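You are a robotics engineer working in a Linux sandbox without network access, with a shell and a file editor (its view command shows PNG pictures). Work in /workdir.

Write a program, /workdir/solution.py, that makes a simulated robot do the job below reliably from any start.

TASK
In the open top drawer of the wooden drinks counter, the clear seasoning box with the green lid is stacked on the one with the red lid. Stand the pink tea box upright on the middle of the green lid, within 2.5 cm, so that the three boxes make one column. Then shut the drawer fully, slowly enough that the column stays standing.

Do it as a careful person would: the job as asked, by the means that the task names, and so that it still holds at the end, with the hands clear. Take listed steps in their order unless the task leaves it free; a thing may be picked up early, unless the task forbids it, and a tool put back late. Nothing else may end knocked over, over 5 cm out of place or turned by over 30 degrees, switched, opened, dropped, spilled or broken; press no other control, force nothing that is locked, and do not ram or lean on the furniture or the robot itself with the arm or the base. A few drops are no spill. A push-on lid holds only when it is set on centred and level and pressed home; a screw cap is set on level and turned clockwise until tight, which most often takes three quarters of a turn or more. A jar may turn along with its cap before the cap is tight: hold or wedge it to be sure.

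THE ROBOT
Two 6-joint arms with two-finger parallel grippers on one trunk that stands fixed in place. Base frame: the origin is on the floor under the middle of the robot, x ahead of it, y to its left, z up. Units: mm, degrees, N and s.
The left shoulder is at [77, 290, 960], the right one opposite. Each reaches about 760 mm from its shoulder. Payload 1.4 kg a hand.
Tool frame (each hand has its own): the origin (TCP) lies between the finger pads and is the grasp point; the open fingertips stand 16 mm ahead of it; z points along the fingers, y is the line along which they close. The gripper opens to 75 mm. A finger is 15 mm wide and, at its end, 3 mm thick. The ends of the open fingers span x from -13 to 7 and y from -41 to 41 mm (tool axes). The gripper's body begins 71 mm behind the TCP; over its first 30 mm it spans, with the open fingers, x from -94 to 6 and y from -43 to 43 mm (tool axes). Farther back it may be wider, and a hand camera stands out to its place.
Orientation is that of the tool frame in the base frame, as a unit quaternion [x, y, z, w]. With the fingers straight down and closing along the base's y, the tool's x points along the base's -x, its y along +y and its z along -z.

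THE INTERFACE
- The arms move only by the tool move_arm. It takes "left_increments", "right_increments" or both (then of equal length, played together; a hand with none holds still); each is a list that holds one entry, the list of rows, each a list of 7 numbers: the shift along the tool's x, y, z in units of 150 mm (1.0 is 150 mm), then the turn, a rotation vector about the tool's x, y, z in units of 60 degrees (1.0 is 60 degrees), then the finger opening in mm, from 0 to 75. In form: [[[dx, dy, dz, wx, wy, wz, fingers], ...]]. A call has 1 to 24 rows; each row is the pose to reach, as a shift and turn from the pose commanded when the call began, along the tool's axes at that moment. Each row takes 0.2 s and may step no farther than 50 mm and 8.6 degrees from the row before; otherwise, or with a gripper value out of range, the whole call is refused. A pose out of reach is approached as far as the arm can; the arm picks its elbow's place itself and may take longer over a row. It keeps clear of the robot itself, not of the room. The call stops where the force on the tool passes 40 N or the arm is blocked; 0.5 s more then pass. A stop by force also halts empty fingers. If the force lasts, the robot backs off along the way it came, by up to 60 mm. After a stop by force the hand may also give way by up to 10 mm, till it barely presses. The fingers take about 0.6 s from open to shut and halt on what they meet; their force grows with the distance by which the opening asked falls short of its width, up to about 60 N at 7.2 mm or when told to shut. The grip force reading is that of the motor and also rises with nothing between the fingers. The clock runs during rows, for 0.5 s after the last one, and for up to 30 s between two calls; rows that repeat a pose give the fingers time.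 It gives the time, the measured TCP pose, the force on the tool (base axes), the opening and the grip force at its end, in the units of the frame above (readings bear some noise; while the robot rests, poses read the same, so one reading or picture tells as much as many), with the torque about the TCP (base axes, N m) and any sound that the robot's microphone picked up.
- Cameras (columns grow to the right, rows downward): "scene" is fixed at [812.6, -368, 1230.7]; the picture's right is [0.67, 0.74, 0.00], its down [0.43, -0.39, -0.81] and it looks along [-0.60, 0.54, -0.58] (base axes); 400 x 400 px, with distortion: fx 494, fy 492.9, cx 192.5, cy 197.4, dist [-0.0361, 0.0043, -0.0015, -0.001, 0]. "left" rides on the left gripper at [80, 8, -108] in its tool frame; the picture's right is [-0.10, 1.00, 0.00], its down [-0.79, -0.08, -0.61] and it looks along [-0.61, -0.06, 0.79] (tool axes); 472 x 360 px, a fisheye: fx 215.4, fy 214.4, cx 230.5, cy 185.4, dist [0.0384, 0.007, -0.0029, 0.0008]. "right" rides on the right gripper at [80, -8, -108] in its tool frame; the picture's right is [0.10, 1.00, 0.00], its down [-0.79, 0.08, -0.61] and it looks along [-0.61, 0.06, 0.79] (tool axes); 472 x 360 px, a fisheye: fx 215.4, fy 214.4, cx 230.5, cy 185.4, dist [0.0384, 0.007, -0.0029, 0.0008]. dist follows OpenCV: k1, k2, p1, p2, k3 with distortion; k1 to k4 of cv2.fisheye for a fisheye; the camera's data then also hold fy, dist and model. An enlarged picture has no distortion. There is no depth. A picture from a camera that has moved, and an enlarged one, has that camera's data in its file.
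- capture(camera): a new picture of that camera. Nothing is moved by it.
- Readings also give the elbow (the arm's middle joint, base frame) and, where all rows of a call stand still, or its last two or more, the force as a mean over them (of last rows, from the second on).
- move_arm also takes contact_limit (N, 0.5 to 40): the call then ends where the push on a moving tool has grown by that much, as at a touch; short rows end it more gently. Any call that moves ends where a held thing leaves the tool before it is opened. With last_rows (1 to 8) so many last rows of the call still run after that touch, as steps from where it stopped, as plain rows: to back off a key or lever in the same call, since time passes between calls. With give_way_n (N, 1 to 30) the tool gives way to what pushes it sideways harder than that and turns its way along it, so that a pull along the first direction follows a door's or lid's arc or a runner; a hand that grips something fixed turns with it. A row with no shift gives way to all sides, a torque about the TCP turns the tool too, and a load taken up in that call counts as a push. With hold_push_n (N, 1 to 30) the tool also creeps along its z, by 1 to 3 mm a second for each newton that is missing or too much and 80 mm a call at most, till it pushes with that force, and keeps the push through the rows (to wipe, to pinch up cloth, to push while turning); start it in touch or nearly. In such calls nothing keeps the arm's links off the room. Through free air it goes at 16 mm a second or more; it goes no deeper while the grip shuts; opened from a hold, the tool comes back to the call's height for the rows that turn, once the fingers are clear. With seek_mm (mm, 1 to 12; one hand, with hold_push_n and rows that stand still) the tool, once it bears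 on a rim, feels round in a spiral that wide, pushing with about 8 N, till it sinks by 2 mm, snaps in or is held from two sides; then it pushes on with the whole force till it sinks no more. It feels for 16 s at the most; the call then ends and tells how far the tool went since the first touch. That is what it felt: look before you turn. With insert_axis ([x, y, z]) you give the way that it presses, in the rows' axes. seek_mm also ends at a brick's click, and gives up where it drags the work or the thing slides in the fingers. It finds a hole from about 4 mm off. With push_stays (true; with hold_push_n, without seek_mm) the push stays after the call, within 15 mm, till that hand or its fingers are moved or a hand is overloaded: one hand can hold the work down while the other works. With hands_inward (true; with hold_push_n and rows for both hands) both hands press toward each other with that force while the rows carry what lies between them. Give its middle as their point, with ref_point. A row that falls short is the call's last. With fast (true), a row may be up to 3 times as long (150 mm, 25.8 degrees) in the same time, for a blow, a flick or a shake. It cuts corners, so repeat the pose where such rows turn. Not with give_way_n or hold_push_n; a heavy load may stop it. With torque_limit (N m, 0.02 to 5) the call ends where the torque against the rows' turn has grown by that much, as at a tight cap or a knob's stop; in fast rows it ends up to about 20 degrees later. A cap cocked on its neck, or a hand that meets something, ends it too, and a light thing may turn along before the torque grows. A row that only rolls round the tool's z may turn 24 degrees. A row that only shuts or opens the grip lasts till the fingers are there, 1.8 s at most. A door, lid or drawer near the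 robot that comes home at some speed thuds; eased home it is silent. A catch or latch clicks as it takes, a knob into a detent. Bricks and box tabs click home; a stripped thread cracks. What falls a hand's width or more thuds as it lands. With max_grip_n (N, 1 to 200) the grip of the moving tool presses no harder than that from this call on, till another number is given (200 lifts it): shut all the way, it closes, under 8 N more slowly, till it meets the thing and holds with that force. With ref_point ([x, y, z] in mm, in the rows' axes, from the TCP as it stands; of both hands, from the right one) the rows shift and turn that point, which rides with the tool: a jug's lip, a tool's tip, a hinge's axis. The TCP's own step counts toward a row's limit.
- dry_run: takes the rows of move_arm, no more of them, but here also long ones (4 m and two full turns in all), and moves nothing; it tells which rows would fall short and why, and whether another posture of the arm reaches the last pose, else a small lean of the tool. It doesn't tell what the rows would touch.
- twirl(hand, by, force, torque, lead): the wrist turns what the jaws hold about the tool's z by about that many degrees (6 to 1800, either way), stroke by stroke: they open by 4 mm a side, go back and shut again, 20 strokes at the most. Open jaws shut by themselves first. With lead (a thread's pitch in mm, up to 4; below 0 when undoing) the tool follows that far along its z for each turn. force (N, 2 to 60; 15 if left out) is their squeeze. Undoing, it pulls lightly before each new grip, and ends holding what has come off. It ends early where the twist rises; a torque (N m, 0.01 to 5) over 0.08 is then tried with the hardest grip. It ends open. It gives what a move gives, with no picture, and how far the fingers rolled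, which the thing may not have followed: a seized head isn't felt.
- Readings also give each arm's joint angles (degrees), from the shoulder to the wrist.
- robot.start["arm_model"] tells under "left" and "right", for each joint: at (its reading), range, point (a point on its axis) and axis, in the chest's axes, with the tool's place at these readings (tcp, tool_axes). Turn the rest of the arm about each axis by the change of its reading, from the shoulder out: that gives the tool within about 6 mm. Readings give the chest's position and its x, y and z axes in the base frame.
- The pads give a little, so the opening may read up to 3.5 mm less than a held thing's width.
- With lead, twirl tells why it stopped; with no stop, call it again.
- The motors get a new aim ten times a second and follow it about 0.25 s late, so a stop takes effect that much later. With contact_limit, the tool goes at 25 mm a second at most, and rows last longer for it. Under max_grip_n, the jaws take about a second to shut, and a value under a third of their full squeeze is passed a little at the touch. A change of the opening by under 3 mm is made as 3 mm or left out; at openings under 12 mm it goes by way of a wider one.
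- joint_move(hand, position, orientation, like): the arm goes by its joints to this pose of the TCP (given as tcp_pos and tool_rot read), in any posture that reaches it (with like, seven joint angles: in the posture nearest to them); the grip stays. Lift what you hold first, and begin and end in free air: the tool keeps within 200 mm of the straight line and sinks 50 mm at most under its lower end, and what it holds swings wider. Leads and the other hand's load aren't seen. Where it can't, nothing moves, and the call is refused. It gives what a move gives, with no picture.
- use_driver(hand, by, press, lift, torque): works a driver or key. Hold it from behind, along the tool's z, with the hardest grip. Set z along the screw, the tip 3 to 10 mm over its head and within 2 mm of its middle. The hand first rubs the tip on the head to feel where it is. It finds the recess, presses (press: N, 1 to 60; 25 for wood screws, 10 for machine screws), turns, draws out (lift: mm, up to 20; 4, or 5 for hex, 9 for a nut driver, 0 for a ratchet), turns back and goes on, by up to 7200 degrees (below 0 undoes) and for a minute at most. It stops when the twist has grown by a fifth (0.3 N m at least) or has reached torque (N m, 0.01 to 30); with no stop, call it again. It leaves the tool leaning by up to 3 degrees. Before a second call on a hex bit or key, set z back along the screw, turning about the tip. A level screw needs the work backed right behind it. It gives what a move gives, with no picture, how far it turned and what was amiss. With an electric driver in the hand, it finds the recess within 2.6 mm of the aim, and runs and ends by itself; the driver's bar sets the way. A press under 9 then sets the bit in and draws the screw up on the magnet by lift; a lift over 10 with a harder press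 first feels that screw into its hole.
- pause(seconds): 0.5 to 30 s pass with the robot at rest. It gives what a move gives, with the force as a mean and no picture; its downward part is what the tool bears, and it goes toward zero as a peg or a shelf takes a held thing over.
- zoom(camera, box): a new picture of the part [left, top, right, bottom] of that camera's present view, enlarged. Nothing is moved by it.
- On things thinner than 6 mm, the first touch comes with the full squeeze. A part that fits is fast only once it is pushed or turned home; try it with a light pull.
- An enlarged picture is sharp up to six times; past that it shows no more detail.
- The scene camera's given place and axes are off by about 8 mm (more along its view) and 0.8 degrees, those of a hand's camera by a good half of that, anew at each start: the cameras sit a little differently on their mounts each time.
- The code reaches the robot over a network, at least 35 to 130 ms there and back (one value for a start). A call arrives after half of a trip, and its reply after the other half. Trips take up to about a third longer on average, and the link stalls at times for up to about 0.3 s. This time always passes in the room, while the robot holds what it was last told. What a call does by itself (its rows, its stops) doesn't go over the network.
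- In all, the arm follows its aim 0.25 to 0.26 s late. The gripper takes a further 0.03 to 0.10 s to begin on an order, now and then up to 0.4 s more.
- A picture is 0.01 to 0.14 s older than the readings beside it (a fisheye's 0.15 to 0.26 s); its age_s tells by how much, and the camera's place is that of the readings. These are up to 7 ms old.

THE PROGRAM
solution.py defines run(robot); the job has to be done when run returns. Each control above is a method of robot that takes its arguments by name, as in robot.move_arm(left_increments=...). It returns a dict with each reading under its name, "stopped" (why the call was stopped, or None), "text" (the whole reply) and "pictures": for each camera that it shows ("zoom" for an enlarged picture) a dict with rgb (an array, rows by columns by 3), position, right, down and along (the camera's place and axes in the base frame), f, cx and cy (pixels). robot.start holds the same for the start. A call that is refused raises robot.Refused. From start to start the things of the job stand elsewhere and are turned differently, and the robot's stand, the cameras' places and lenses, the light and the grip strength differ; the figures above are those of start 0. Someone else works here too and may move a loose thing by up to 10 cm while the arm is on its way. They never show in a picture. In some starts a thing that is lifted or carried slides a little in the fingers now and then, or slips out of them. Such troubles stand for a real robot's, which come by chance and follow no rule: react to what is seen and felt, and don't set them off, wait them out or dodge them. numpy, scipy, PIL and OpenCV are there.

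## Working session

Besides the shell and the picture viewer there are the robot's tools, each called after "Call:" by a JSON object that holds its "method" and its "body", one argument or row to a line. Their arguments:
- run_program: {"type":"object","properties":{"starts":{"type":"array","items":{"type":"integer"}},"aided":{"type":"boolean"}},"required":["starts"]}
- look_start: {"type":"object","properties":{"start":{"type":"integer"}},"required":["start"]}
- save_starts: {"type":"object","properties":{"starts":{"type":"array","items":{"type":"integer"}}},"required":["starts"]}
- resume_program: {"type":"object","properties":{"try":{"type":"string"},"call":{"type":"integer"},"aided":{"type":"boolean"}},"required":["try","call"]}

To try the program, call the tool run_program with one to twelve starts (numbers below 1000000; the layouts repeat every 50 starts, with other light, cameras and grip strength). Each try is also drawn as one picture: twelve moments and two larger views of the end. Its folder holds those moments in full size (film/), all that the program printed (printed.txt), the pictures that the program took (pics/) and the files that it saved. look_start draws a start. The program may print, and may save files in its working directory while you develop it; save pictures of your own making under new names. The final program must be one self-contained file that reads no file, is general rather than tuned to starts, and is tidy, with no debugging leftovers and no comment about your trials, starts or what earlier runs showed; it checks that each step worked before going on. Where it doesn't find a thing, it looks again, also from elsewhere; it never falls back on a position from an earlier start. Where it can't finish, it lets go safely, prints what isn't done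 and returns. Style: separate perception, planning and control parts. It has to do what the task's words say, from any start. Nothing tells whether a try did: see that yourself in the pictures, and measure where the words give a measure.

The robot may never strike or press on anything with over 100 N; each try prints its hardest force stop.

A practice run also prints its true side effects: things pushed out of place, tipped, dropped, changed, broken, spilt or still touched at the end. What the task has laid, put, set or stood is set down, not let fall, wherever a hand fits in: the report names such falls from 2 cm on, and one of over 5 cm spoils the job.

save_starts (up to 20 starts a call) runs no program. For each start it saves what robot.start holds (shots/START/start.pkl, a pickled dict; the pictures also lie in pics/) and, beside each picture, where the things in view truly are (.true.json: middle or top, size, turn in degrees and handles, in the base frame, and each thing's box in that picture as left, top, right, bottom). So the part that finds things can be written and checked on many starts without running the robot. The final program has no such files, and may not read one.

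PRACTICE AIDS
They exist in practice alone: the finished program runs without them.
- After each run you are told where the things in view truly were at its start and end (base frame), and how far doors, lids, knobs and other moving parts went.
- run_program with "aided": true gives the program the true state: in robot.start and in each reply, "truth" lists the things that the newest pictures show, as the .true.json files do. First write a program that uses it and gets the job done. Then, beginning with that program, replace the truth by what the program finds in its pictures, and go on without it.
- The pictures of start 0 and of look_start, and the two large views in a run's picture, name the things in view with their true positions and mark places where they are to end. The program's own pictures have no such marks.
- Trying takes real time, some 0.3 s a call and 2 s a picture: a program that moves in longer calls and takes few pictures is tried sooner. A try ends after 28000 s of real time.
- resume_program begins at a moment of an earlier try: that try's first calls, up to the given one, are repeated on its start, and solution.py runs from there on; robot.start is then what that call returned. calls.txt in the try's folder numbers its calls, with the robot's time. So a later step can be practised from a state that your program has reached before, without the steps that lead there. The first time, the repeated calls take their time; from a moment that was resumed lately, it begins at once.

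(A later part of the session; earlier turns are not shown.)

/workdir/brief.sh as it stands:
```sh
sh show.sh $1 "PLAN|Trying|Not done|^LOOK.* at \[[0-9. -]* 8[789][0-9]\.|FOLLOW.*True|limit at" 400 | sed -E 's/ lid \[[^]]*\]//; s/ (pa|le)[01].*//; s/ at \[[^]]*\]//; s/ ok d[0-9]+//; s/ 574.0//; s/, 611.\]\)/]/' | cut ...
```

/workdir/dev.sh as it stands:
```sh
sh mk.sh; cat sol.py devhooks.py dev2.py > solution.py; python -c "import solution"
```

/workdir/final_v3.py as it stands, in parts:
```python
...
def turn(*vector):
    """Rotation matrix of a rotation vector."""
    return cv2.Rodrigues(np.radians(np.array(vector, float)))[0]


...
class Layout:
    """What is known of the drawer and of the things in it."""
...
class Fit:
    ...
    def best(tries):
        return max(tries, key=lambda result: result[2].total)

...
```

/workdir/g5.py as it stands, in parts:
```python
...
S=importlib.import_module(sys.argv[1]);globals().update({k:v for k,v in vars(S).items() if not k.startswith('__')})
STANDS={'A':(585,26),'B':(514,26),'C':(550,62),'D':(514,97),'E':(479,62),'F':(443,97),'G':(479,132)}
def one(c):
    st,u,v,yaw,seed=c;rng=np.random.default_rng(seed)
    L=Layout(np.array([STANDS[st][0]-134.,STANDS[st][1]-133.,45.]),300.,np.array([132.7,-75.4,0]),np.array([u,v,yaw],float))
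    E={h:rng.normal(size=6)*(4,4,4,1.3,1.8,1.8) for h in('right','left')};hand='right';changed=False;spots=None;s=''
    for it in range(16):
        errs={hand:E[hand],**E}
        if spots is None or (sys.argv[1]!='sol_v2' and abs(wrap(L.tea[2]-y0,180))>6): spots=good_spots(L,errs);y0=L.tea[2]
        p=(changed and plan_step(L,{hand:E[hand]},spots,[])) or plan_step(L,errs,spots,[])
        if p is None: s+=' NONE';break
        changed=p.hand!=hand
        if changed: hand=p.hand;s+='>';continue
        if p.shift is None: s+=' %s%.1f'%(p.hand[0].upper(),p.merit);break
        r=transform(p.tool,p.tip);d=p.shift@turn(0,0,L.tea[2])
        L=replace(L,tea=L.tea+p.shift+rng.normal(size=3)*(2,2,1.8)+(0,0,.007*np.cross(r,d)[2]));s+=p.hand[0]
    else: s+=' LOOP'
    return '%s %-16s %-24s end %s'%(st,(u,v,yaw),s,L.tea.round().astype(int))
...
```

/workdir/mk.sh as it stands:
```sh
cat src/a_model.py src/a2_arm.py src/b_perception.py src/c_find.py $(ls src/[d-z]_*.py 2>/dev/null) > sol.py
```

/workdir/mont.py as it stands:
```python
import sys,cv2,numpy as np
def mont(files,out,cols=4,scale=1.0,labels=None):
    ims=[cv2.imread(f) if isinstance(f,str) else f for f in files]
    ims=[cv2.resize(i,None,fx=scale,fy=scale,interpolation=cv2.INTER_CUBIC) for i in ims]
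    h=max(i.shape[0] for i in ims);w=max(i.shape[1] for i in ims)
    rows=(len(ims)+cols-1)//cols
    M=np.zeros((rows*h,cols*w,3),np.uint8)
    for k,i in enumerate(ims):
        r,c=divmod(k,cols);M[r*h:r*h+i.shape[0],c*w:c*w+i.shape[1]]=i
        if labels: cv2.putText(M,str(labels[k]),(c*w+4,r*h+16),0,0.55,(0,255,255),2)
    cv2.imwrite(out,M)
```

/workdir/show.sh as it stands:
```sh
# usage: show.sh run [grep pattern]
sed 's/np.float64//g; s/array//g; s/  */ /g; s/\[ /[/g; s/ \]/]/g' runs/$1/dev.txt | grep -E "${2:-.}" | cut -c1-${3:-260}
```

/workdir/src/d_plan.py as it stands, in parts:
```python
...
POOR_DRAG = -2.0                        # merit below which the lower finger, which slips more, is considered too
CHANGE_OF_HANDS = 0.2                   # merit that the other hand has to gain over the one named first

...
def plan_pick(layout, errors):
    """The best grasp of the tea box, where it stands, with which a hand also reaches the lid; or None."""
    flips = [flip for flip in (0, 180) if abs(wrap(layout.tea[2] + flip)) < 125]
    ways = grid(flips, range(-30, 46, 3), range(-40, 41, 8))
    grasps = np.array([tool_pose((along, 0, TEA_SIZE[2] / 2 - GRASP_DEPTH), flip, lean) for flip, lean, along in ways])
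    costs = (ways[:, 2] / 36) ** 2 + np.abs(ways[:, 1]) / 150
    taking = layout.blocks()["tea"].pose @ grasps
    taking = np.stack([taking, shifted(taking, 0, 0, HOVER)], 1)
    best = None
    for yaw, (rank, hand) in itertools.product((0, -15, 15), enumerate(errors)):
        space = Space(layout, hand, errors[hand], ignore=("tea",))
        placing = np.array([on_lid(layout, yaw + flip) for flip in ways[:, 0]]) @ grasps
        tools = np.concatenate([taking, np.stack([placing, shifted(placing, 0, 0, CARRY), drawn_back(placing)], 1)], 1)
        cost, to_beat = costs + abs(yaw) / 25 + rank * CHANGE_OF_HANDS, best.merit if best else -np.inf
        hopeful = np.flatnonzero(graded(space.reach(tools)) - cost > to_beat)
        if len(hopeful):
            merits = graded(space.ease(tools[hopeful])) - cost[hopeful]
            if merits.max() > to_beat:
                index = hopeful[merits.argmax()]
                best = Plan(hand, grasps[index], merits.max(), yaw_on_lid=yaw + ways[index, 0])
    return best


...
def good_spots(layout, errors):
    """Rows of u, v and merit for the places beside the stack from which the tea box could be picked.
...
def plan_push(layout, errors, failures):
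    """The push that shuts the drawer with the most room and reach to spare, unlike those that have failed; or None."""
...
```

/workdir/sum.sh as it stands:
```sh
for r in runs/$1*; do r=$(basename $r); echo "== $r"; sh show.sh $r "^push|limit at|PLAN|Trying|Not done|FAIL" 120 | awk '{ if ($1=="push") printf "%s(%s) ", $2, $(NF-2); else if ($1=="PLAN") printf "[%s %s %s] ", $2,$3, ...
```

Call:
{"method": "resume_program", "body": {
  "try": "037_start192",
  "call": 191
}}

```text
start 192: the program ran to its end; ended at 410 s after 0 calls; force stops 1, the hardest at 40 N; side effects: stall unit drawer31 is still touched; picture: runs/039_start192/film.png
truly, at the start (base frame, mm): lotus tea box middle [431.0, 42.0, 611.0], turned -135.0 degrees; lid of the sugar box middle [597.0, -68.0, 714.0], turned to -0.0 degrees (shut 0.0, open 110.0); top drawer of the drinks counter middle [585.0, 26.0, 647.0], slid to 300.0 (shut 0.0, open 391.0); bowl of soybeans middle [530.0, 361.0, 868.0], turned 135.0 degrees; dessert bowl middle [673.0, 204.0, 866.0], turned 135.0 degrees; juice jug middle [397.0, 454.0, 898.0], turned -135.0 degrees; sugar box middle [594.0, -71.0, 678.0], turned 135.0 degrees; dessert bowl middle [769.0, 108.0, 866.0], turned 135.0 degrees; lid of the salt box middle [597.0, -68.0, 642.0], turned to -0.0 degrees (shut 0.0, open 110.0); dessert spoon middle [643.0, 163.0, 575.0], turned 135.0 degrees; salt box middle [594.0, -71.0, 606.0], turned 135.0 degrees; dessert spoon middle [676.0, 201.0, 575.0], turned 135.0 degrees
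truly, at the end (base frame, mm): top drawer of the drinks counter middle [797.0, 238.0, 647.0], slid to -0.0 (shut 0.0, open 391.0); dessert bowl middle [673.0, 204.0, 866.0], turned 135.0 degrees; dessert bowl middle [769.0, 108.0, 866.0], turned 135.0 degrees; juice jug middle [397.0, 454.0, 898.0], turned -135.0 degrees; bowl of soybeans middle [530.0, 361.0, 868.0], turned 135.0 degrees; takeaway cup middle [863.0, 14.0, 890.0], turned 135.0 degrees; motor switch of the cane press middle [331.0, 575.0, 1090.0], turned to -12.0 degrees (shut -12.0, open 12.0); takeaway cup middle [930.0, -53.0, 890.0], turned 135.0 degrees; second drawer of the drinks counter middle [797.0, 238.0, 415.0], slid to 0.0 (shut 0.0, open 391.0)
truly, parts that move: lid of the sugar box turns from 0 (shut) to 110 (open) degrees: -0 at the start, -0 to -0 on the way, -0 at the end; top drawer of the drinks counter slides from 0 (shut) to 391 (open) mm: 300 at the start, -0 to 300 on the way, -0 at the end; lid of the salt box turns from 0 (shut) to 110 (open) degrees: -0 at the start, -0 to -0 on the way, -0 at the end; motor switch of the cane press turns from -12 (shut) to 12 (open) degrees: -12 at the start, -12 to -12 on the way, -12 at the end; second drawer of the drinks counter slides from 0 (shut) to 391 (open) mm: 0 at the start, 0 to 0 on the way, 0 at the end
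t 410.4 depth 531.4 push 2.3 [-0.9, -2.4, 0.4] [34.3, 86.9, 0.0, 58.8, -41.8, 92.5, 91.1] stopped in row 4 (right hand): the force on the tool passed its limit at 40 N (the readings are from after the stop); the commanded pose is now the measured one
```

Call:
{"method": "resume_program", "body": {
  "try": "037_start192",
  "call": 189
}}

```text
start 192: the program ran to its end; ended at 407 s after 0 calls; force stops 0; side effects: stall unit drawer31 is still touched; picture: runs/040_start192/film.png
truly, at the start (base frame, mm): lotus tea box middle [431.0, 42.0, 611.0], turned -135.0 degrees; lid of the sugar box middle [597.0, -68.0, 714.0], turned to -0.0 degrees (shut 0.0, open 110.0); top drawer of the drinks counter middle [585.0, 26.0, 647.0], slid to 300.0 (shut 0.0, open 391.0); bowl of soybeans middle [530.0, 361.0, 868.0], turned 135.0 degrees; dessert bowl middle [673.0, 204.0, 866.0], turned 135.0 degrees; juice jug middle [397.0, 454.0, 898.0], turned -135.0 degrees; sugar box middle [594.0, -71.0, 678.0], turned 135.0 degrees; dessert bowl middle [769.0, 108.0, 866.0], turned 135.0 degrees; lid of the salt box middle [597.0, -68.0, 642.0], turned to -0.0 degrees (shut 0.0, open 110.0); dessert spoon middle [643.0, 163.0, 575.0], turned 135.0 degrees; salt box middle [594.0, -71.0, 606.0], turned 135.0 degrees; dessert spoon middle [676.0, 201.0, 575.0], turned 135.0 degrees
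truly, at the end (base frame, mm): lotus tea box middle [812.0, 143.0, 755.0], turned -134.0 degrees; lid of the sugar box middle [810.0, 145.0, 714.0], turned to -0.0 degrees (shut 0.0, open 110.0); top drawer of the drinks counter middle [797.0, 238.0, 647.0], slid to -0.0 (shut 0.0, open 391.0); dessert bowl middle [673.0, 204.0, 866.0], turned 135.0 degrees; dessert bowl middle [769.0, 108.0, 866.0], turned 135.0 degrees; sugar box middle [807.0, 142.0, 678.0], turned 135.0 degrees; lid of the salt box middle [810.0, 145.0, 642.0], turned to -0.0 degrees (shut 0.0, open 110.0); salt box middle [806.0, 142.0, 606.0], turned 135.0 degrees; juice jug middle [397.0, 454.0, 898.0], turned -135.0 degrees; bowl of soybeans middle [530.0, 361.0, 868.0], turned 135.0 degrees; takeaway cup middle [863.0, 14.0, 890.0], turned 135.0 degrees; dessert spoon middle [910.0, 257.0, 575.0], turned 135.0 degrees; takeaway cup middle [930.0, -53.0, 890.0], turned 135.0 degrees; dessert spoon middle [855.0, 376.0, 575.0], turned 135.0 degrees; second drawer of the drinks counter middle [797.0, 238.0, 415.0], slid to 0.0 (shut 0.0, open 391.0); dessert spoon middle [888.0, 413.0, 575.0], turned 135.0 degrees
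truly, parts that move: lid of the sugar box turns from 0 (shut) to 110 (open) degrees: -0 at the start, -0 to -0 on the way, -0 at the end; top drawer of the drinks counter slides from 0 (shut) to 391 (open) mm: 300 at the start, -0 to 300 on the way, -0 at the end; lid of the salt box turns from 0 (shut) to 110 (open) degrees: -0 at the start, -0 to -0 on the way, -0 at the end; second door of the drinks counter turns from 0 (shut) to 110 (open) degrees: 0 at the start, 0 to 0 on the way, 0 at the end; second drawer of the drinks counter slides from 0 (shut) to 391 (open) mm: 0 at the start, 0 to 0 on the way, 0 at the end
t 407.4 depth 532.2 push 20.1 [-14.3, -14.1, 6.2] [34.6, 86.6, 0.0, 58.9, -41.5, 93.3, 91.0] None
```

```bash
cd /workdir; cp final_v3.py solution.py; cat g1.py
```

```text
import glob,re,numpy as np
for f in sorted(glob.glob('runs/0[123]*/dev.txt')):
    L=open(f).read().split('\n');P=[]
    last=None
    for l in L:
        m=re.match(r'\s+#\d+ t\S+ \w+ rows (\d+) d \[(.*?)\]',l)
        if m: last=(int(m.group(1)),np.linalg.norm([float(x) for x in m.group(2).split()]))
        m=re.match(r'push (\S+) F \[\s*(\S+)',l)
        if m: P.append((float(m.group(1)),-float(m.group(2)),last[1]))
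    if len(P)<10: continue
    P=np.array(P);k=[i for i in range(len(P)) if P[i,2]>4.5]
    if not k: continue
    k=max(k);run=np.median(P[max(0,k-3):k+1,1])
    acc=0;hit=None;pre=0;accs=[]
    for i in range(k+1,len(P)):
        ex=P[i,1]-run;adv=P[i,0]-P[i-1,0]
        acc=np.hypot(acc,ex) if ex>4 and adv<0.7*P[i,2] else 0
        accs.append(acc)
        if P[-1,0]-P[i,0]>2.5: pre=max(pre,acc)
        if acc>11.5 and hit is None: hit=i
    print(f[5:-8],'run %.1f step %.1f'%(run,P[k+1,2]),'false max %.1f'%pre,'hit',hit and (hit-len(P)+1,round(P[-1,0]-P[hit,0],1)),np.round(accs[-4:]))
```

```bash
cd /workdir; cp -r src src_v4; cp final_v3.py sol_v3.py; python - <<'E'
p='src/d_plan.py';s=open(p).read()
s=s.replace('''CHANGE_OF_HANDS = 0.2 ''','''TURNS_ON_LID = {0: 0.0, 15: 0.6, 30: 1.2, 45: 1.5, 60: 1.7}     # of the box against the lid, and the merit they cost
CHANGE_OF_HANDS = 0.2 ''')
s=s.replace('''    best = None
    for yaw, (rank, hand) in itertools.product((0, -15, 15), enumerate(errors)):
''','''    best, yaws = None, sorted({side * yaw for yaw in TURNS_ON_LID for side in (-1, 1)}, key=abs)
    for yaw, (rank, hand) in itertools.product(yaws, enumerate(errors)):
''')
s=s.replace('''        cost, to_beat = costs + abs(yaw) / 25 + rank * CHANGE_OF_HANDS, best.merit if best else -np.inf
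''','''        cost, to_beat = costs + TURNS_ON_LID[abs(yaw)] + rank * CHANGE_OF_HANDS, best.merit if best else -np.inf
''')
open(p,'w').write(s)
E
sh mk.sh
cat > h2.py <<'E'
import sys,time,importlib,numpy as np
from multiprocessing import Pool
def one(c):
    mod,du,dv,yaw=c;S=importlib.import_module(mod)
    o=(np.array([380.,-107.,0]) if yaw else np.array([293.,-95.,0]))+S.turn(0,0,yaw)@(du,dv,0)
    L=S.Layout(np.r_[o[:2],yaw],300.,np.array([132.7,-75.4,0]),np.array([150,84,0.]))
    E={h:np.zeros(6) for h in('right','left')};t=time.time();sp=S.good_spots(L,E);t=time.time()-t
    push=S.plan_push(L,E,[])
    if not len(sp): return '   none      %s'%(push.hand[0] if push else '-')
    b=sp[sp[:,2].argmax()];p=S.plan_pick(S.replace(L,tea=np.r_[b[:2],0.]),E)
    return '%s%4.1f y%3d %2ds %s'%(p.hand[0].upper(),b[2],p.yaw_on_lid,t,push.hand[0] if push else '-')
if __name__=='__main__':
    for mod in sys.argv[1:]:
      for yaw in(45,0):
        print(mod,'yaw',yaw,'columns dv -100..150');DV=range(-100,151,50)
        for du in range(-50,151,50):
            print('du%4d'%du,' | '.join(Pool(2).map(one,[(mod,du,dv,yaw) for dv in DV])),flush=True)
E
OMP_NUM_THREADS=1 timeout 570 python h2.py sol_v3 sol
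```

```text
sol_v3 yaw 45 columns dv -100..150
du -50 R 0.9 y  0  3s r | R 0.8 y  0  3s r | R 0.8 y  0  3s r | R 0.8 y  0  3s r | R 0.8 y  0  3s r | R 0.9 y  0  3s r
du   0 R 0.8 y  0  2s r | R 0.8 y  0  2s r | R 0.8 y  0  2s r | R 0.8 y  0  2s r | R 0.8 y  0  3s r | R 0.8 y  0  3s r
du  50 R-0.1 y  0  1s r | R-0.0 y  0  2s r | R-0.0 y  0  2s r | R-0.0 y  0  2s r | L 0.7 y  0  3s r | L 0.8 y  0  4s r
du 100    none      l | R-2.2 y  0  1s l | R-2.2 y  0  1s l | L-0.8 y-15  2s l | L 0.7 y  0  3s l | L 0.8 y  0  4s l
du 150    none      l |    none      l |    none      l | L-1.2 y-15  1s l | L 0.6 y  0  3s l | L 0.7 y  0  3s l
sol_v3 yaw 0 columns dv -100..150
du -50 R 0.9 y  0  3s - | R 0.9 y  0  3s - | R 0.9 y  0  3s - | R 0.9 y  0  3s - | R 0.9 y  0  3s - | R 0.8 y  0  3s -
du   0 R 0.9 y  0  3s r | R 0.9 y  0  3s r | R 0.9 y  0  3s r | R 0.9 y  0  2s r | R 0.8 y  0  3s l | L 0.7 y  0  3s l
du  50 R 0.9 y  0  2s r | R 0.9 y  0  2s r | R 0.9 y  0  2s r | R 0.8 y  0  2s r | L 0.6 y  0  3s l | L 0.7 y  0  2s l
du 100 R 0.9 y  0  2s r | R 0.8 y  0  2s r | R 0.5 y  0  2s r | R-0.2 y  0  2s r | L 0.0 y  0  2s r | L 0.6 y  0  2s l
du 150 R 0.0 y  0  2s r | R-0.1 y  0  2s r | R-0.6 y  0  1s r | L-2.2 y-15  1s r | L-0.4 y  0  1s r | L-0.2 y  0  1s l
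sol yaw 45 columns dv -100..150
du -50 R 0.9 y  0  4s r | R 0.8 y  0  4s r | R 0.8 y  0  4s r | R 0.8 y  0  4s r | R 0.8 y  0  4s r | R 0.9 y  0  4s r
du   0 R 0.8 y  0  4s r | R 0.8 y  0  4s r | R 0.8 y  0  4s r | R 0.8 y  0  3s r | R 0.8 y  0  4s r | R 0.8 y  0  4s r
du  50 R-0.1 y  0  4s r | R-0.0 y  0  4s r | R-0.0 y  0  3s r | R-0.0 y  0  4s r | L 0.7 y  0  4s r | L 0.8 y  0  5s r
du 100    none      l | L-1.4 y-60  2s l | L-1.1 y-60  4s l | L-0.6 y-30  5s l | L 0.7 y  0  5s l | L 0.8 y  0  5s l
du 150    none      l | L-1.8 y-60  2s l | L-1.2 y-60  2s l | L-0.9 y-45  4s l | L 0.6 y  0  4s l | L 0.7 y  0  5s l
sol yaw 0 columns dv -100..150
du -50 R 0.9 y  0  4s - | R 0.9 y  0  4s - | R 0.9 y  0  4s - | R 0.9 y  0  4s - | R 0.9 y  0  4s - | R 0.8 y  0  4s -
du   0 R 0.9 y  0  4s r | R 0.9 y  0  4s r | R 0.9 y  0  4s r | R 0.9 y  0  3s r | R 0.8 y  0  4s l | L 0.7 y  0  4s l
du  50 R 0.9 y  0  3s r | R 0.9 y  0  3s r | R 0.9 y  0  3s r | R 0.8 y  0  3s r | L 0.6 y  0  4s l | L 0.7 y  0  3s l
du 100 R 0.9 y  0  4s r | R 0.8 y  0  4s r | R 0.5 y  0  4s r | R-0.2 y  0  5s r | L 0.0 y  0  4s r | L 0.6 y  0  4s l
du 150 R 0.0 y  0  4s r | R-0.1 y  0  5s r | R-0.6 y  0  4s r | L-2.0 y-15  3s r | L-0.4 y  0  2s r | L-0.2 y  0  3s l
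```

```bash
cd /workdir; sed -i "s/'G':(479,132)}/'G':(479,132),'H':(585,97),'I':(550,132)}/; s/s+=' %s%.1f'%(p.hand\[0\].upper(),p.merit)/s+=' %s%.1f y%d'%(p.hand[0].upper(),p.merit,p.yaw_on_lid)/" g5.py
OMP_NUM_THREADS=1 timeout 570 python g5.py sol HI "[(182,119,0),(182,119,0),(182,119,0),(92,120,0),(129,94,-12),(110,60,8),(150,100,25),(250,80,0),(230,120,0),(182,30,0)]"
```

```text
H (182, 119, 0)    >ll L-1.0 y-60           end [194  83 -11]
H (182, 119, 0)    >ll L-1.0 y-45           end [211  84 -11]
H (182, 119, 0)    >l> R-0.5 y0             end [210  89  -6]
H (92, 120, 0)     >ll L-1.6 y-45           end [166  86 -17]
H (129, 94, -12)   >ll L-0.9 y-45           end [185  80 -13]
H (110, 60, 8)     >ll L-1.5 y-45           end [166  51   9]
H (150, 100, 25)   >ll L-1.0 y-60           end [198  87  14]
H (250, 80, 0)     > L-1.0 y-60             end [250  80   0]
H (230, 120, 0)    >l L-0.8 y-45            end [212  88   2]
H (182, 30, 0)     > L-1.7 y-45             end [182  30   0]
I (182, 119, 0)    >l L-1.4 y-30            end [190  97  -4]
I (182, 119, 0)    >l L-0.8 y-15            end [193  97  -3]
I (182, 119, 0)    >l L-0.7 y-15            end [194  96   1]
I (92, 120, 0)     >l L-0.4 y-30            end [179  83 -15]
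I (129, 94, -12)   >ll L-0.8 y-30           end [163  83 -13]
I (110, 60, 8)     > L-1.1 y45              end [110  60   8]
I (150, 100, 25)   >l L-1.0 y-30            end [178  85  13]
I (250, 80, 0)     > L-0.6 y-15             end [250  80   0]
I (230, 120, 0)    >l L-0.6 y-15            end [203  95   3]
I (182, 30, 0)     > L-1.3 y-30             end [182  30   0]
```

```bash
cd /workdir; OMP_NUM_THREADS=1 timeout 570 python g5.py sol A "[(92,120,0),(129,94,-12),(100,100,0),(110,60,8),(150,100,25),(250,80,0),(155,108,0),(160,22,0)]"
```

```text
A (92, 120, 0)     >llll> R-0.6 y0          end [198  83 -13]
A (129, 94, -12)   >l> R-0.6 y0             end [152  87  -9]
A (100, 100, 0)    >l>r R-0.1 y0            end [172  92 -12]
A (110, 60, 8)     r>l> R-0.2 y0            end [163  88  13]
A (150, 100, 25)   >ll> R-0.3 y0            end [215  80  15]
A (250, 80, 0)     r R-0.0 y0               end [223  83   4]
A (155, 108, 0)    r R0.7 y0                end [178  85 -11]
A (160, 22, 0)     >ll> R-0.4 y0            end [192  43   1]
```

```bash
cd /workdir; cmp solution.py final_v3.py && echo "solution = v3"; diff -r src src_v4; sh dev.sh; awk 'length>120' sol.py
```

```text
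solution = v3
diff -r src/d_plan.py src_v4/d_plan.py
20d19
< TURNS_ON_LID = {0: 0.0, 15: 0.6, 30: 1.2, 45: 1.5, 60: 1.7}     # of the box against the lid, and the merit they cost
171,172c170,171
<     best, yaws = None, sorted({side * yaw for yaw in TURNS_ON_LID for side in (-1, 1)}, key=abs)
<     for yaw, (rank, hand) in itertools.product(yaws, enumerate(errors)):
---
>     best = None
>     for yaw, (rank, hand) in itertools.product((0, -15, 15), enumerate(errors)):
176c175
<         cost, to_beat = costs + TURNS_ON_LID[abs(yaw)] + rank * CHANGE_OF_HANDS, best.merit if best else -np.inf
---
>         cost, to_beat = costs + abs(yaw) / 25 + rank * CHANGE_OF_HANDS, best.merit if best else -np.inf
```

Call:
{"method": "run_program", "body": {
  "starts": [47,97,147,96],
  "aided": true
}}

```text
start 47: the program ran to its end; ended at 227 s after 114 calls; force stops 0; side effects: none; picture: runs/041_start47/film.png
truly, at the start (base frame, mm): lotus tea box middle [495.0, 177.0, 611.0], turned -135.0 degrees; lid of the sugar box middle [597.0, 3.0, 714.0], turned to -0.0 degrees (shut 0.0, open 110.0); top drawer of the drinks counter middle [585.0, 97.0, 647.0], slid to 300.0 (shut 0.0, open 391.0); bowl of soybeans middle [530.0, 431.0, 868.0], turned 135.0 degrees; juice jug middle [397.0, 524.0, 898.0], turned -135.0 degrees; sugar box middle [594.0, 0.0, 678.0], turned 135.0 degrees; lid of the salt box middle [597.0, 3.0, 642.0], turned to -0.0 degrees (shut 0.0, open 110.0); dessert spoon middle [643.0, 234.0, 575.0], turned 135.0 degrees; salt box middle [594.0, 0.0, 606.0], turned 135.0 degrees
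truly, at the end (base frame, mm): lotus tea box middle [809.0, 212.0, 755.0], turned 170.0 degrees; lid of the sugar box middle [809.0, 215.0, 714.0], turned to -0.0 degrees (shut 0.0, open 110.0); top drawer of the drinks counter middle [797.0, 309.0, 647.0], slid to -0.0 (shut 0.0, open 391.0); juice jug middle [397.0, 524.0, 898.0], turned -135.0 degrees; bowl of soybeans middle [530.0, 431.0, 868.0], turned 135.0 degrees; motor switch of the cane press middle [331.0, 645.0, 1090.0], turned to -12.0 degrees (shut -12.0, open 12.0)
truly, parts that move: lid of the sugar box turns from 0 (shut) to 110 (open) degrees: -0 at the start, -0 to -0 on the way, -0 at the end; top drawer of the drinks counter slides from 0 (shut) to 391 (open) mm: 300 at the start, -0 to 300 on the way, -0 at the end; lid of the salt box turns from 0 (shut) to 110 (open) degrees: -0 at the start, -0 to -0 on the way, -0 at the end; motor switch of the cane press turns from -12 (shut) to 12 (open) degrees: -12 at the start, -12 to -12 on the way, -12 at the end; second door of the drinks counter turns from 0 (shut) to 110 (open) degrees: 0 at the start, 0 to 0 on the way, 0 at the end; second drawer of the drinks counter slides from 0 (shut) to 391 (open) mm: 0 at the start, 0 to 0 on the way, 0 at the end

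start 97: the program ran to its end; ended at 236 s after 121 calls; force stops 0; side effects: none; picture: runs/041_start97/film.png
truly, at the start (base frame, mm): lotus tea box middle [495.0, 177.0, 611.0], turned -135.0 degrees; lid of the sugar box middle [597.0, 3.0, 714.0], turned to -0.0 degrees (shut 0.0, open 110.0); top drawer of the drinks counter middle [585.0, 97.0, 647.0], slid to 300.0 (shut 0.0, open 391.0); juice jug middle [397.0, 524.0, 898.0], turned -135.0 degrees; motor switch of the cane press middle [331.0, 645.0, 1090.0], turned to -12.0 degrees (shut -12.0, open 12.0); bowl of soybeans middle [530.0, 431.0, 868.0], turned 135.0 degrees; front roller of the cane press middle [287.0, 797.0, 1080.0], turned to -0.0 degrees (shut 0.0, open 360.0); sugar box middle [594.0, 0.0, 678.0], turned 135.0 degrees; lid of the salt box middle [597.0, 3.0, 642.0], turned to -0.0 degrees (shut 0.0, open 110.0); salt box middle [594.0, 0.0, 606.0], turned 135.0 degrees; sugar cane press middle [273.0, 848.0, 1010.0], turned -45.0 degrees
truly, at the end (base frame, mm): lotus tea box middle [813.0, 212.0, 755.0], turned 164.0 degrees; lid of the sugar box middle [810.0, 216.0, 714.0], turned to -0.0 degrees (shut 0.0, open 110.0); top drawer of the drinks counter middle [797.0, 309.0, 647.0], slid to -0.0 (shut 0.0, open 391.0); juice jug middle [397.0, 524.0, 898.0], turned -135.0 degrees; bowl of soybeans middle [530.0, 431.0, 868.0], turned 135.0 degrees
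truly, parts that move: lid of the sugar box turns from 0 (shut) to 110 (open) degrees: -0 at the start, -0 to -0 on the way, -0 at the end; top drawer of the drinks counter slides from 0 (shut) to 391 (open) mm: 300 at the start, -0 to 300 on the way, -0 at the end; motor switch of the cane press turns from -12 (shut) to 12 (open) degrees: -12 at the start, -12 to -12 on the way, -12 at the end; front roller of the cane press turns from 0 (shut) to 360 (open) degrees: -0 at the start, -0 to -0 on the way, -0 at the end; lid of the salt box turns from 0 (shut) to 110 (open) degrees: -0 at the start, -0 to -0 on the way, -0 at the end; second door of the drinks counter turns from 0 (shut) to 110 (open) degrees: 0 at the start, 0 to 0 on the way, 0 at the end; second drawer of the drinks counter slides from 0 (shut) to 391 (open) mm: 0 at the start, 0 to 0 on the way, 0 at the end

start 147: the program ran to its end; ended at 322 s after 149 calls; force stops 0; side effects: none; picture: runs/041_start147/film.png
truly, at the start (base frame, mm): lotus tea box middle [495.0, 177.0, 611.0], turned -135.0 degrees; lid of the sugar box middle [597.0, 3.0, 714.0], turned to -0.0 degrees (shut 0.0, open 110.0); top drawer of the drinks counter middle [585.0, 97.0, 647.0], slid to 300.0 (shut 0.0, open 391.0); bowl of soybeans middle [530.0, 431.0, 868.0], turned 135.0 degrees; juice jug middle [397.0, 524.0, 898.0], turned -135.0 degrees; sugar box middle [594.0, 0.0, 678.0], turned 135.0 degrees; lid of the salt box middle [597.0, 3.0, 642.0], turned to -0.0 degrees (shut 0.0, open 110.0)
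truly, at the end (base frame, mm): lotus tea box middle [810.0, 215.0, 755.0], turned 156.0 degrees; lid of the sugar box middle [810.0, 216.0, 714.0], turned to -0.0 degrees (shut 0.0, open 110.0); top drawer of the drinks counter middle [797.0, 309.0, 647.0], slid to -0.0 (shut 0.0, open 391.0); juice jug middle [397.0, 524.0, 898.0], turned -135.0 degrees; bowl of soybeans middle [530.0, 431.0, 868.0], turned 135.0 degrees
truly, parts that move: lid of the sugar box turns from 0 (shut) to 110 (open) degrees: -0 at the start, -0 to -0 on the way, -0 at the end; top drawer of the drinks counter slides from 0 (shut) to 391 (open) mm: 300 at the start, -0 to 300 on the way, -0 at the end; lid of the salt box turns from 0 (shut) to 110 (open) degrees: -0 at the start, -0 to -0 on the way, -0 at the end; second door of the drinks counter turns from 0 (shut) to 110 (open) degrees: 0 at the start, 0 to 0 on the way, 0 at the end; second drawer of the drinks counter slides from 0 (shut) to 391 (open) mm: 0 at the start, 0 to 0 on the way, 0 at the end
Trying again: the tea box has been moved.
Trying again: stopped in row 10 (left hand): the held thing left the tool; the commanded pose is now the measu

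start 96: the program ran to its end; ended at 320 s after 158 calls; force stops 0; side effects: none; picture: runs/041_start96/film.png
truly, at the start (base frame, mm): lotus tea box middle [425.0, 152.0, 611.0], turned -135.0 degrees; lid of the sugar box middle [562.0, 39.0, 714.0], turned to -0.0 degrees (shut 0.0, open 110.0); top drawer of the drinks counter middle [550.0, 132.0, 647.0], slid to 300.0 (shut 0.0, open 391.0); bowl of soybeans middle [495.0, 467.0, 868.0], turned 135.0 degrees; juice jug middle [362.0, 560.0, 898.0], turned -135.0 degrees; dessert bowl middle [702.0, 419.0, 866.0], turned 135.0 degrees; sugar box middle [559.0, 35.0, 678.0], turned 135.0 degrees; lid of the salt box middle [562.0, 39.0, 642.0], turned to -0.0 degrees (shut 0.0, open 110.0); dessert spoon middle [607.0, 269.0, 575.0], turned 135.0 degrees; dessert bowl middle [798.0, 324.0, 866.0], turned 135.0 degrees; salt box middle [559.0, 35.0, 606.0], turned 135.0 degrees
truly, at the end (base frame, mm): lotus tea box middle [774.0, 251.0, 755.0], turned -166.0 degrees; lid of the sugar box middle [775.0, 251.0, 714.0], turned to -0.0 degrees (shut 0.0, open 110.0); top drawer of the drinks counter middle [762.0, 344.0, 647.0], slid to -0.0 (shut 0.0, open 391.0); juice jug middle [362.0, 560.0, 898.0], turned -135.0 degrees; bowl of soybeans middle [495.0, 467.0, 868.0], turned 135.0 degrees
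truly, parts that move: lid of the sugar box turns from 0 (shut) to 110 (open) degrees: -0 at the start, -0 to -0 on the way, -0 at the end; top drawer of the drinks counter slides from 0 (shut) to 391 (open) mm: 300 at the start, -0 to 300 on the way, -0 at the end; lid of the salt box turns from 0 (shut) to 110 (open) degrees: -0 at the start, -0 to -0 on the way, -0 at the end; second door of the drinks counter turns from 0 (shut) to 110 (open) degrees: 0 at the start, 0 to 0 on the way, 0 at the end; second drawer of the drinks counter slides from 0 (shut) to 391 (open) mm: 0 at the start, 0 to 0 on the way, 0 at the end
Trying again: the tea box has been moved.
```

View /workdir/runs/041_start147/film.png

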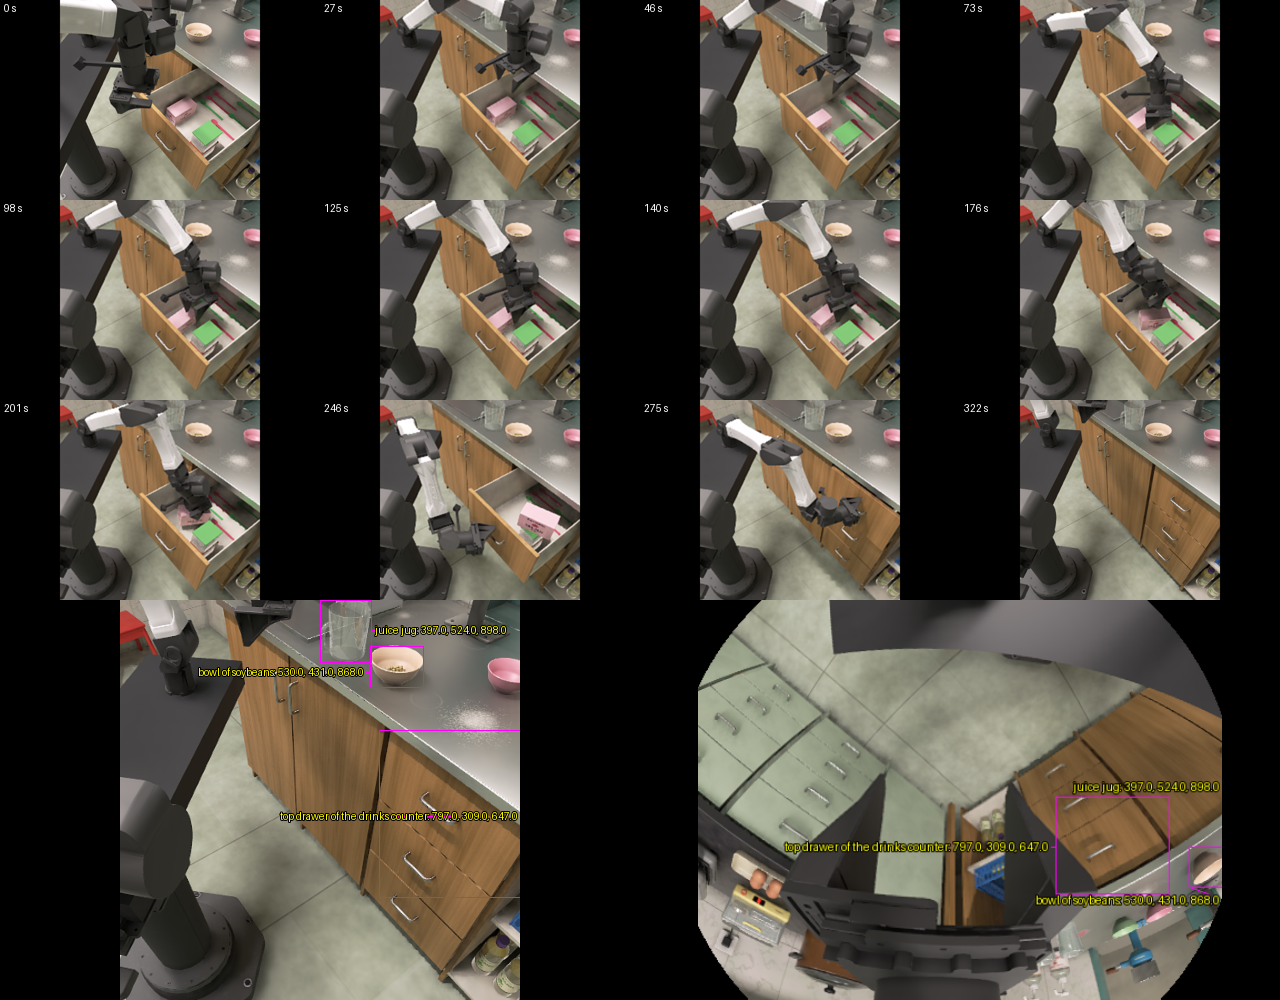

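```bash
cd /workdir; sh sum.sh 041 | awk '{ if ($1=="==" || $1=="Trying") print; else { n=split($0,a,"plan_push"); m=split(a[2],b," "); printf "%s || %s ", a[1], b[1]; for(i=m-5;i<=m;i++) if(i>0) printf "%s ", b[i]; print "" } }'; for s in 147 96; do echo == $s; sh brief.sh 041_start$s 150; done; sh show.sh 041_start147 "HELD" 500 | sed -E 's/ lid \[[^]]*\]//; s/ op[0-9]+ tea None 574.0//; s/ (pa|le|ri|wo|li)[01]\.[0-9]+\/[0-9]+//g'
```

```text
== 041_start147
left m-1.5 ] left m-1.2 ] Trying again: the tea box has been moved. ||  
left m-2.0 ] left m-1.2 ] left m-0.8 ] left m-1.5 pick] F#74 Trying again: stopped in row 10 (left hand): the held thing left the tool; the commanded pose is now the measu ||  
left m-0.9 pick] F#90  || ('left', 301.3(-11.6) 301.4(-11.7) 301.6(-12.) 301.6(-12.9) 301.7(-12.8) 301.8(-12.4) 
== 041_start47
left m-1.5 ] left m-1.1 ] left m-0.8 ] left m-1.3 pick] F#51  || ('left', 300.8(-10.4) 300.8(-9.) 301.1(-11.) 301.2(-11.8) 301.2(-12.) 301.3(-11.9) 
== 041_start96
left m-1.9 ] left m-1.7 ] Trying again: the tea box has been moved. ||  
left m-1.8 ] left m-1.2 ] left m-0.5 ] left m-0.0 ] left m-0.6 pick] F#93  || ('left', 305.3(-12.9) 305.4(-13.7) 305.6(-13.8) 305.7(-12.9) 305.7(-13.2) 305.8(-13.5) 
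== 041_start97
left m0.2 ] left m-1.2 ] left m-0.6 ] left m-0.9 pick] F#54  || ('left', 302.8(-13.) 302.8(-14.6) 302.8(-14.5) 302.8(-14.3) 303.1(-14.8) 303.0(-15.3) 
== 147
PLAN left m-1.5 z [5.9 1.4 -8.] x [-7.7 3.9 -5.] p [-0.1 -17.6 40.9] shift [12.5 -21.7 0.] 6.8s
LOOK #5 err [0.7 4.7 -0.7 0.7 -0.2 -1.4] op298 tea [180.8 121.6 -0.2] TRUE (([183.3, 120.2], 0, 0)
PLAN left m-1.2 z [4.7 2. -8.6] x [-8.5 3.7 -3.8] p [2.2 -18.3 41.1] shift [10.6 -10.6 0.] 4.1s
Trying again: the tea box has been moved.
LOOK #11 err [0.6 5.5 -1.4 0.8 -0.1 -1.4] op298 tea [113.1 73.5 0.9] TRUE (([111.2, 75. ], 0, 0)
PLAN left m-2.0 z [-1.4 -3.4 -9.3] x [-7.3 6.7 -1.3] p [-19.5 -47.7 67.2] shift [40. 0. 0.] 11.8s
LOOK #29 err [0.8 4.7 -0.6 0.7 -0.2 -1.4] op298 tea [143.9 72.1 4.1] TRUE (([146.5, 73.5], 4, 0)
PLAN left m-1.2 z [0.5 -3.6 -9.3] x [-9.7 2.1 -1.3] p [-3.8 -53.9 67.2] shift [21.1 11.9 0.] 12.6s
FOLLOW gone [0.5 11.7 -6.] 0.78 0.05 True
LOOK #43 err [0.5 3.8 0. 1.4 -1.3 -1.5] op303 tea [148.8 72. 3.8] TRUE (([146.5, 73.5], 4, 0)
PLAN left m-0.8 z [0.7 -4.2 -9.] x [-8.8 4. -2.6] p [-14.1 -50.5 67.6] shift [31.2 12. 0.] 9.4s
LOOK #63 err [0.7 4.8 -0.2 0.9 -0.2 -1.3] op299 tea [168. 80.1 6.7] TRUE (([169.2, 80.6], 7, 0)
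PLAN left m-1.5 z [7.1 0. -7.1] x [-7.1 0. -7.1] p [24. 0. 11.5] shift None 1.1s
Trying again: stopped in row 10 (left hand): the held thing left the tool; the commanded pose is now the measured one.
LOOK #79 err [0.8 3.5 -0.5 0.9 -0.1 -1.6] op300 tea [199.6 50.9 -26.2] TRUE (([199.6, 50.2], -28, 0)
PLAN left m-0.9 z [5.9 0. -8.1] x [-8.1 0. -5.9] p [0. 0. 11.5] shift None 1.0s
LOOK #100 err [-0. 3. -0.9 1. -0.4 -1.7] op299 tea [132.5 -77.2 -68.5] 714.5 TRUE (([131.7, -75.7, 755.]), -69, 0)
PLAN plan_push ('left', [(([8.5, -4.9, -1.7]), ([-13.6, 7.9, 747.8])), (([9.7, -2.6, -0.]), ([283.2, 4.1, 745.]))])
== 96
PLAN left m-1.9 z [2.9 2.2 -9.3] x [-3. 9.4 1.3] p [4. 34.4 67.2] shift [77.4 -38.1 0.] 13.4s
LOOK #5 err [11.2 1.2 -0.7 1. -0.4 -1.2] op298 tea [112.3 102.6 -0.2] TRUE (([115.4, 101.8], 0, 0)
PLAN left m-1.7 z [2.5 3.5 -9.] x [-3.4 9. 2.6] p [4.4 32.1 67.6] shift [67.7 -18.6 0.] 13.4s
Trying again: the tea box has been moved.
LOOK #13 err [13.4 1.2 -2. 1. -0.2 -1.3] op299 tea [114.4 103.4 -0.6] TRUE (([115.4, 101.8], 0, 0)
PLAN left m-1.8 z [0.5 3.6 -9.3] x [-9.7 -2.1 -1.3] p [28.2 -16.9 40.5] shift [15. 0. 0.] 6.7s
LOOK #30 err [14.9 3.4 -2.2 1.1 -0.5 -1.1] op301 tea [133. 105.1 -1.3] TRUE (([133.1, 103.9], -1, 0)
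PLAN left m-1.2 z [1.8 3.9 -9.] x [-9.5 -1.6 -2.6] p [25.9 -17.7 40.9] shift [15. 0. 0.] 5.8s
LOOK #48 err [15.1 3.7 -2.6 1.1 -0.4 -1.1] op302 tea [150.9 106.7 -3.2] TRUE (([150.1, 105.4], -2, 0)
PLAN left m-0.5 z [1.4 3.4 -9.3] x [-9.9 0.5 -1.3] p [4.7 -19.5 40.5] shift [14.5 -3.9 0.] 4.9s
LOOK #66 err [14.9 3. -2.4 1.1 -0.4 -1.1] op300 tea [168.8 101.9 -3.9] TRUE (([168.5, 101.1], -4, 0)
PLAN left m-0.0 z [2.8 3.3 -9.] x [-9.6 0.9 -2.6] p [2.3 -19.7 40.9] shift [10.6 -10.6 0.] 5.9s
LOOK #82 err [15. 4. -2.2 1.1 -0.3 -1.1] op302 tea [180.7 89.4 -4.9] TRUE (([179.8, 88.4], -5, 0)
PLAN left m-0.6 z [5. 0. -8.7] x [-8.7 0. -5.] p [8. 0. 11.5] shift None 1.1s
LOOK #107 err [12.5 1.1 -2.5 1.1 -0.5 -1.6] op300 tea [132.8 -76.4 -30.6] 714.5 TRUE (([131., -75., 755.]), -31, 0)
PLAN plan_push ('left', [(([8.5, -4.9, -1.7]), ([-13.6, -37.1, 747.8])), (([9.7, -2.6, -0.]), ([284.7, -40.9, 745.]))])
LOOK #74 FAIL d7 err [-2.1 -0.2 3. 2.4 1. -1.4] at [190.8 85.5 654.5] TRUE (([169.9, 87. , 634.]), 6, 11) ('HELD', ([30.2, 0.4, -3.5]), 'box', ([167.1, 83.6, 635.6]), ([1. , -10.7, 5.6]))
LOOK #90 FAIL d7 err [-0.8 3.8 2. 2. 0.8 -1.2] at [199.8 53.1 654.6] TRUE (([197.5, 58. , 640.]), -27, 1) ('HELD', ([11.1, 1.1, 11.1]), 'box', ([198. , 55.2, 639.1]), ([-0.3, -1. , -27.3]))
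LOOK #92 ok d13 err [-0.1 7.8 -1. 1.8 -0.4 -0.9] at [135.4 53.1 792.7] TRUE (([133.8, 58. , 781.]), -59, 1) ('HELD', ([10.2, 0.8, 10.4]), 'box', ([134.9, 55.6, 778.3]), ([-0.5, -0.9, -59.]))
LOOK #94 ok d8 err [1.4 9.1 -2.6 1.7 -0.5 -0.7] at [135.9 -77.3 797.] TRUE (([133.8, -73.5, 786.]), -68, 2) ('HELD', ([10.1, 0.8, 10.4]), 'box', ([135.7, -74.8, 782.7]), ([1.5, 2.1, -66.7]))
```

```bash
cd /workdir; sh show.sh 041_start96 "." 330 | sed -n 5,22p; python - <<'E'
from mont import mont
import glob
f=sorted(glob.glob('runs/041_start96/o_0[01]*.png'))[:4];mont(f,'m.png',cols=4,scale=.5,labels=[x[-7:-4] for x in f])
E
```

```text
 #4 t38.1 left rows 16 d [-268.5 -211.8 119.3] at [498.8, 98.2, 885.1] F [-13.7, 5.9, -2.8] gap 75.0 0.2 
LOOK #5 ok d30 err [11.2 1.2 -0.7 1. -0.4 -1.2] at [130.6 12.6 884.3] lid [130.8 -75.3 -0.1] op298 tea [112.3 102.6 -0.2] 574.0 TRUE (([115.4, 101.8, 611.]), 0, 0) pa1.00/28 le1.00/354 ri0.93/321 wo0.64/303 li1.00/238 te0.99/261 
PLAN left m-1.7 z [2.5 3.5 -9.] x [-3.4 9. 2.6] p [4.4 32.1 67.6] shift [67.7 -18.6 0.] 13.4s
 #6 t56.1 left rows 15 d [34.8 104.3 139.9] at [418.3, 161.0, 744.1] F [0.6, 0.1, 1.0] gap 75.0 0.0 
LOOK #7 ok d13 err [17.4 0.6 0.6 1. 1.1 -1.] at [121.7 110.1 744.6] lid [130.8 -75.3 -0.1] op299 tea [112.9 102.8 0.2] 574.0 TRUE (([115.4, 101.8, 611.]), 0, 0) pa0.93/109 le0.92/627 wo0.82/136 te0.98/343 
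 #8 t57.9 left rows 5 d [17.6 -2.1 30.4] at [396.0, 175.3, 714.9] F [-2.7, 2.8, 2.5] gap 75.0 0.0 
LOOK #9 ok d5 err [16.3 0.7 2.6 0. 0.3 -1.] at [115.5 137.1 717.5] lid [130.8 -75.3 -0.1] op299 tea [112.8 103.2 0.2] 574.0 TRUE (([115.4, 101.8, 611.]), 0, 0) pa0.04/76 le0.87/633 wo0.96/76 te0.63/335 
 #10 t59.5 left rows 4 d [-8.5 -7.2 22.5] at [399.8, 175.2, 691.4] F [-4.1, 2.6, 1.8] gap 75.0 0.1 
LOOK #11 ok d4 err [15.5 0.7 -2.9 0.3 0. -1.5] at [117.2 134.7 688.1] lid [130.8 -75.3 -0.1] op299 tea None 574.0 TRUE (([115.4, 101.8, 611.]), 0, 0) le0.91/426 
Trying again: the tea box has been moved.
 #12 t64.2 left rows 14 d [-50.4 34.5 -229.7] at [473.1, 89.3, 886.0] F [2.3, -0.8, -1.0] gap 75.0 0.1 
LOOK #13 ok d15 err [13.4 1.2 -2. 1. -0.2 -1.3] at [107.4 23.2 883.7] lid [132.1 -75.2 0.3] op299 tea [114.4 103.4 -0.6] 574.0 TRUE (([115.4, 101.8, 611.]), 0, 0) pa0.97/596 le0.98/343 ri0.83/315 wo0.58/261 li1.00/220 te0.99/245 
PLAN left m-1.8 z [0.5 3.6 -9.3] x [-9.7 -2.1 -1.3] p [28.2 -16.9 40.5] shift [15. 0. 0.] 6.7s
 #14 t79.2 left rows 12 d [-33.1 64.2 187.3] at [456.1, 151.1, 712.8] F [-0.1, -0.7, 0.2] gap 75.0 0.1 
LOOK #15 ok d10 err [13.5 -0.2 -1.6 0.7 -0.4 -1.9] at [138.1 78.1 711.2] lid [132.2 -74.9 0.2] op299 tea [114.2 102.1 -0.6] 574.0 TRUE (([115.4, 101.8, 611.]), 0, 0) le1.00/243 wo1.00/62 li1.00/150 te0.99/463 
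 #16 t80.8 left rows 4 d [-2.9 -1. 20.] at [454.1, 156.4, 693.4] F [-7.0, 1.3, 2.8] gap 75.0 0.1 
LOOK #17 ok d4 err [13.3 -0.7 -1.1 0.7 -0.5 -2.] at [140. 83. 691.9] lid [132.2 -74.9 0.2] op299 tea [114.2 101.9 -0.5] 574.0 TRUE (([115.4, 101.8, 611.]), 0, 0) wo1.00/60 li1.00/71 te0.87/514 
 #18 t82.7 left rows 5 d [2.5 -9.2 20.9] at [453.9, 157.7, 669.3] F [-6.0, 2.7, 3.2] gap 75.0 0.1 
```

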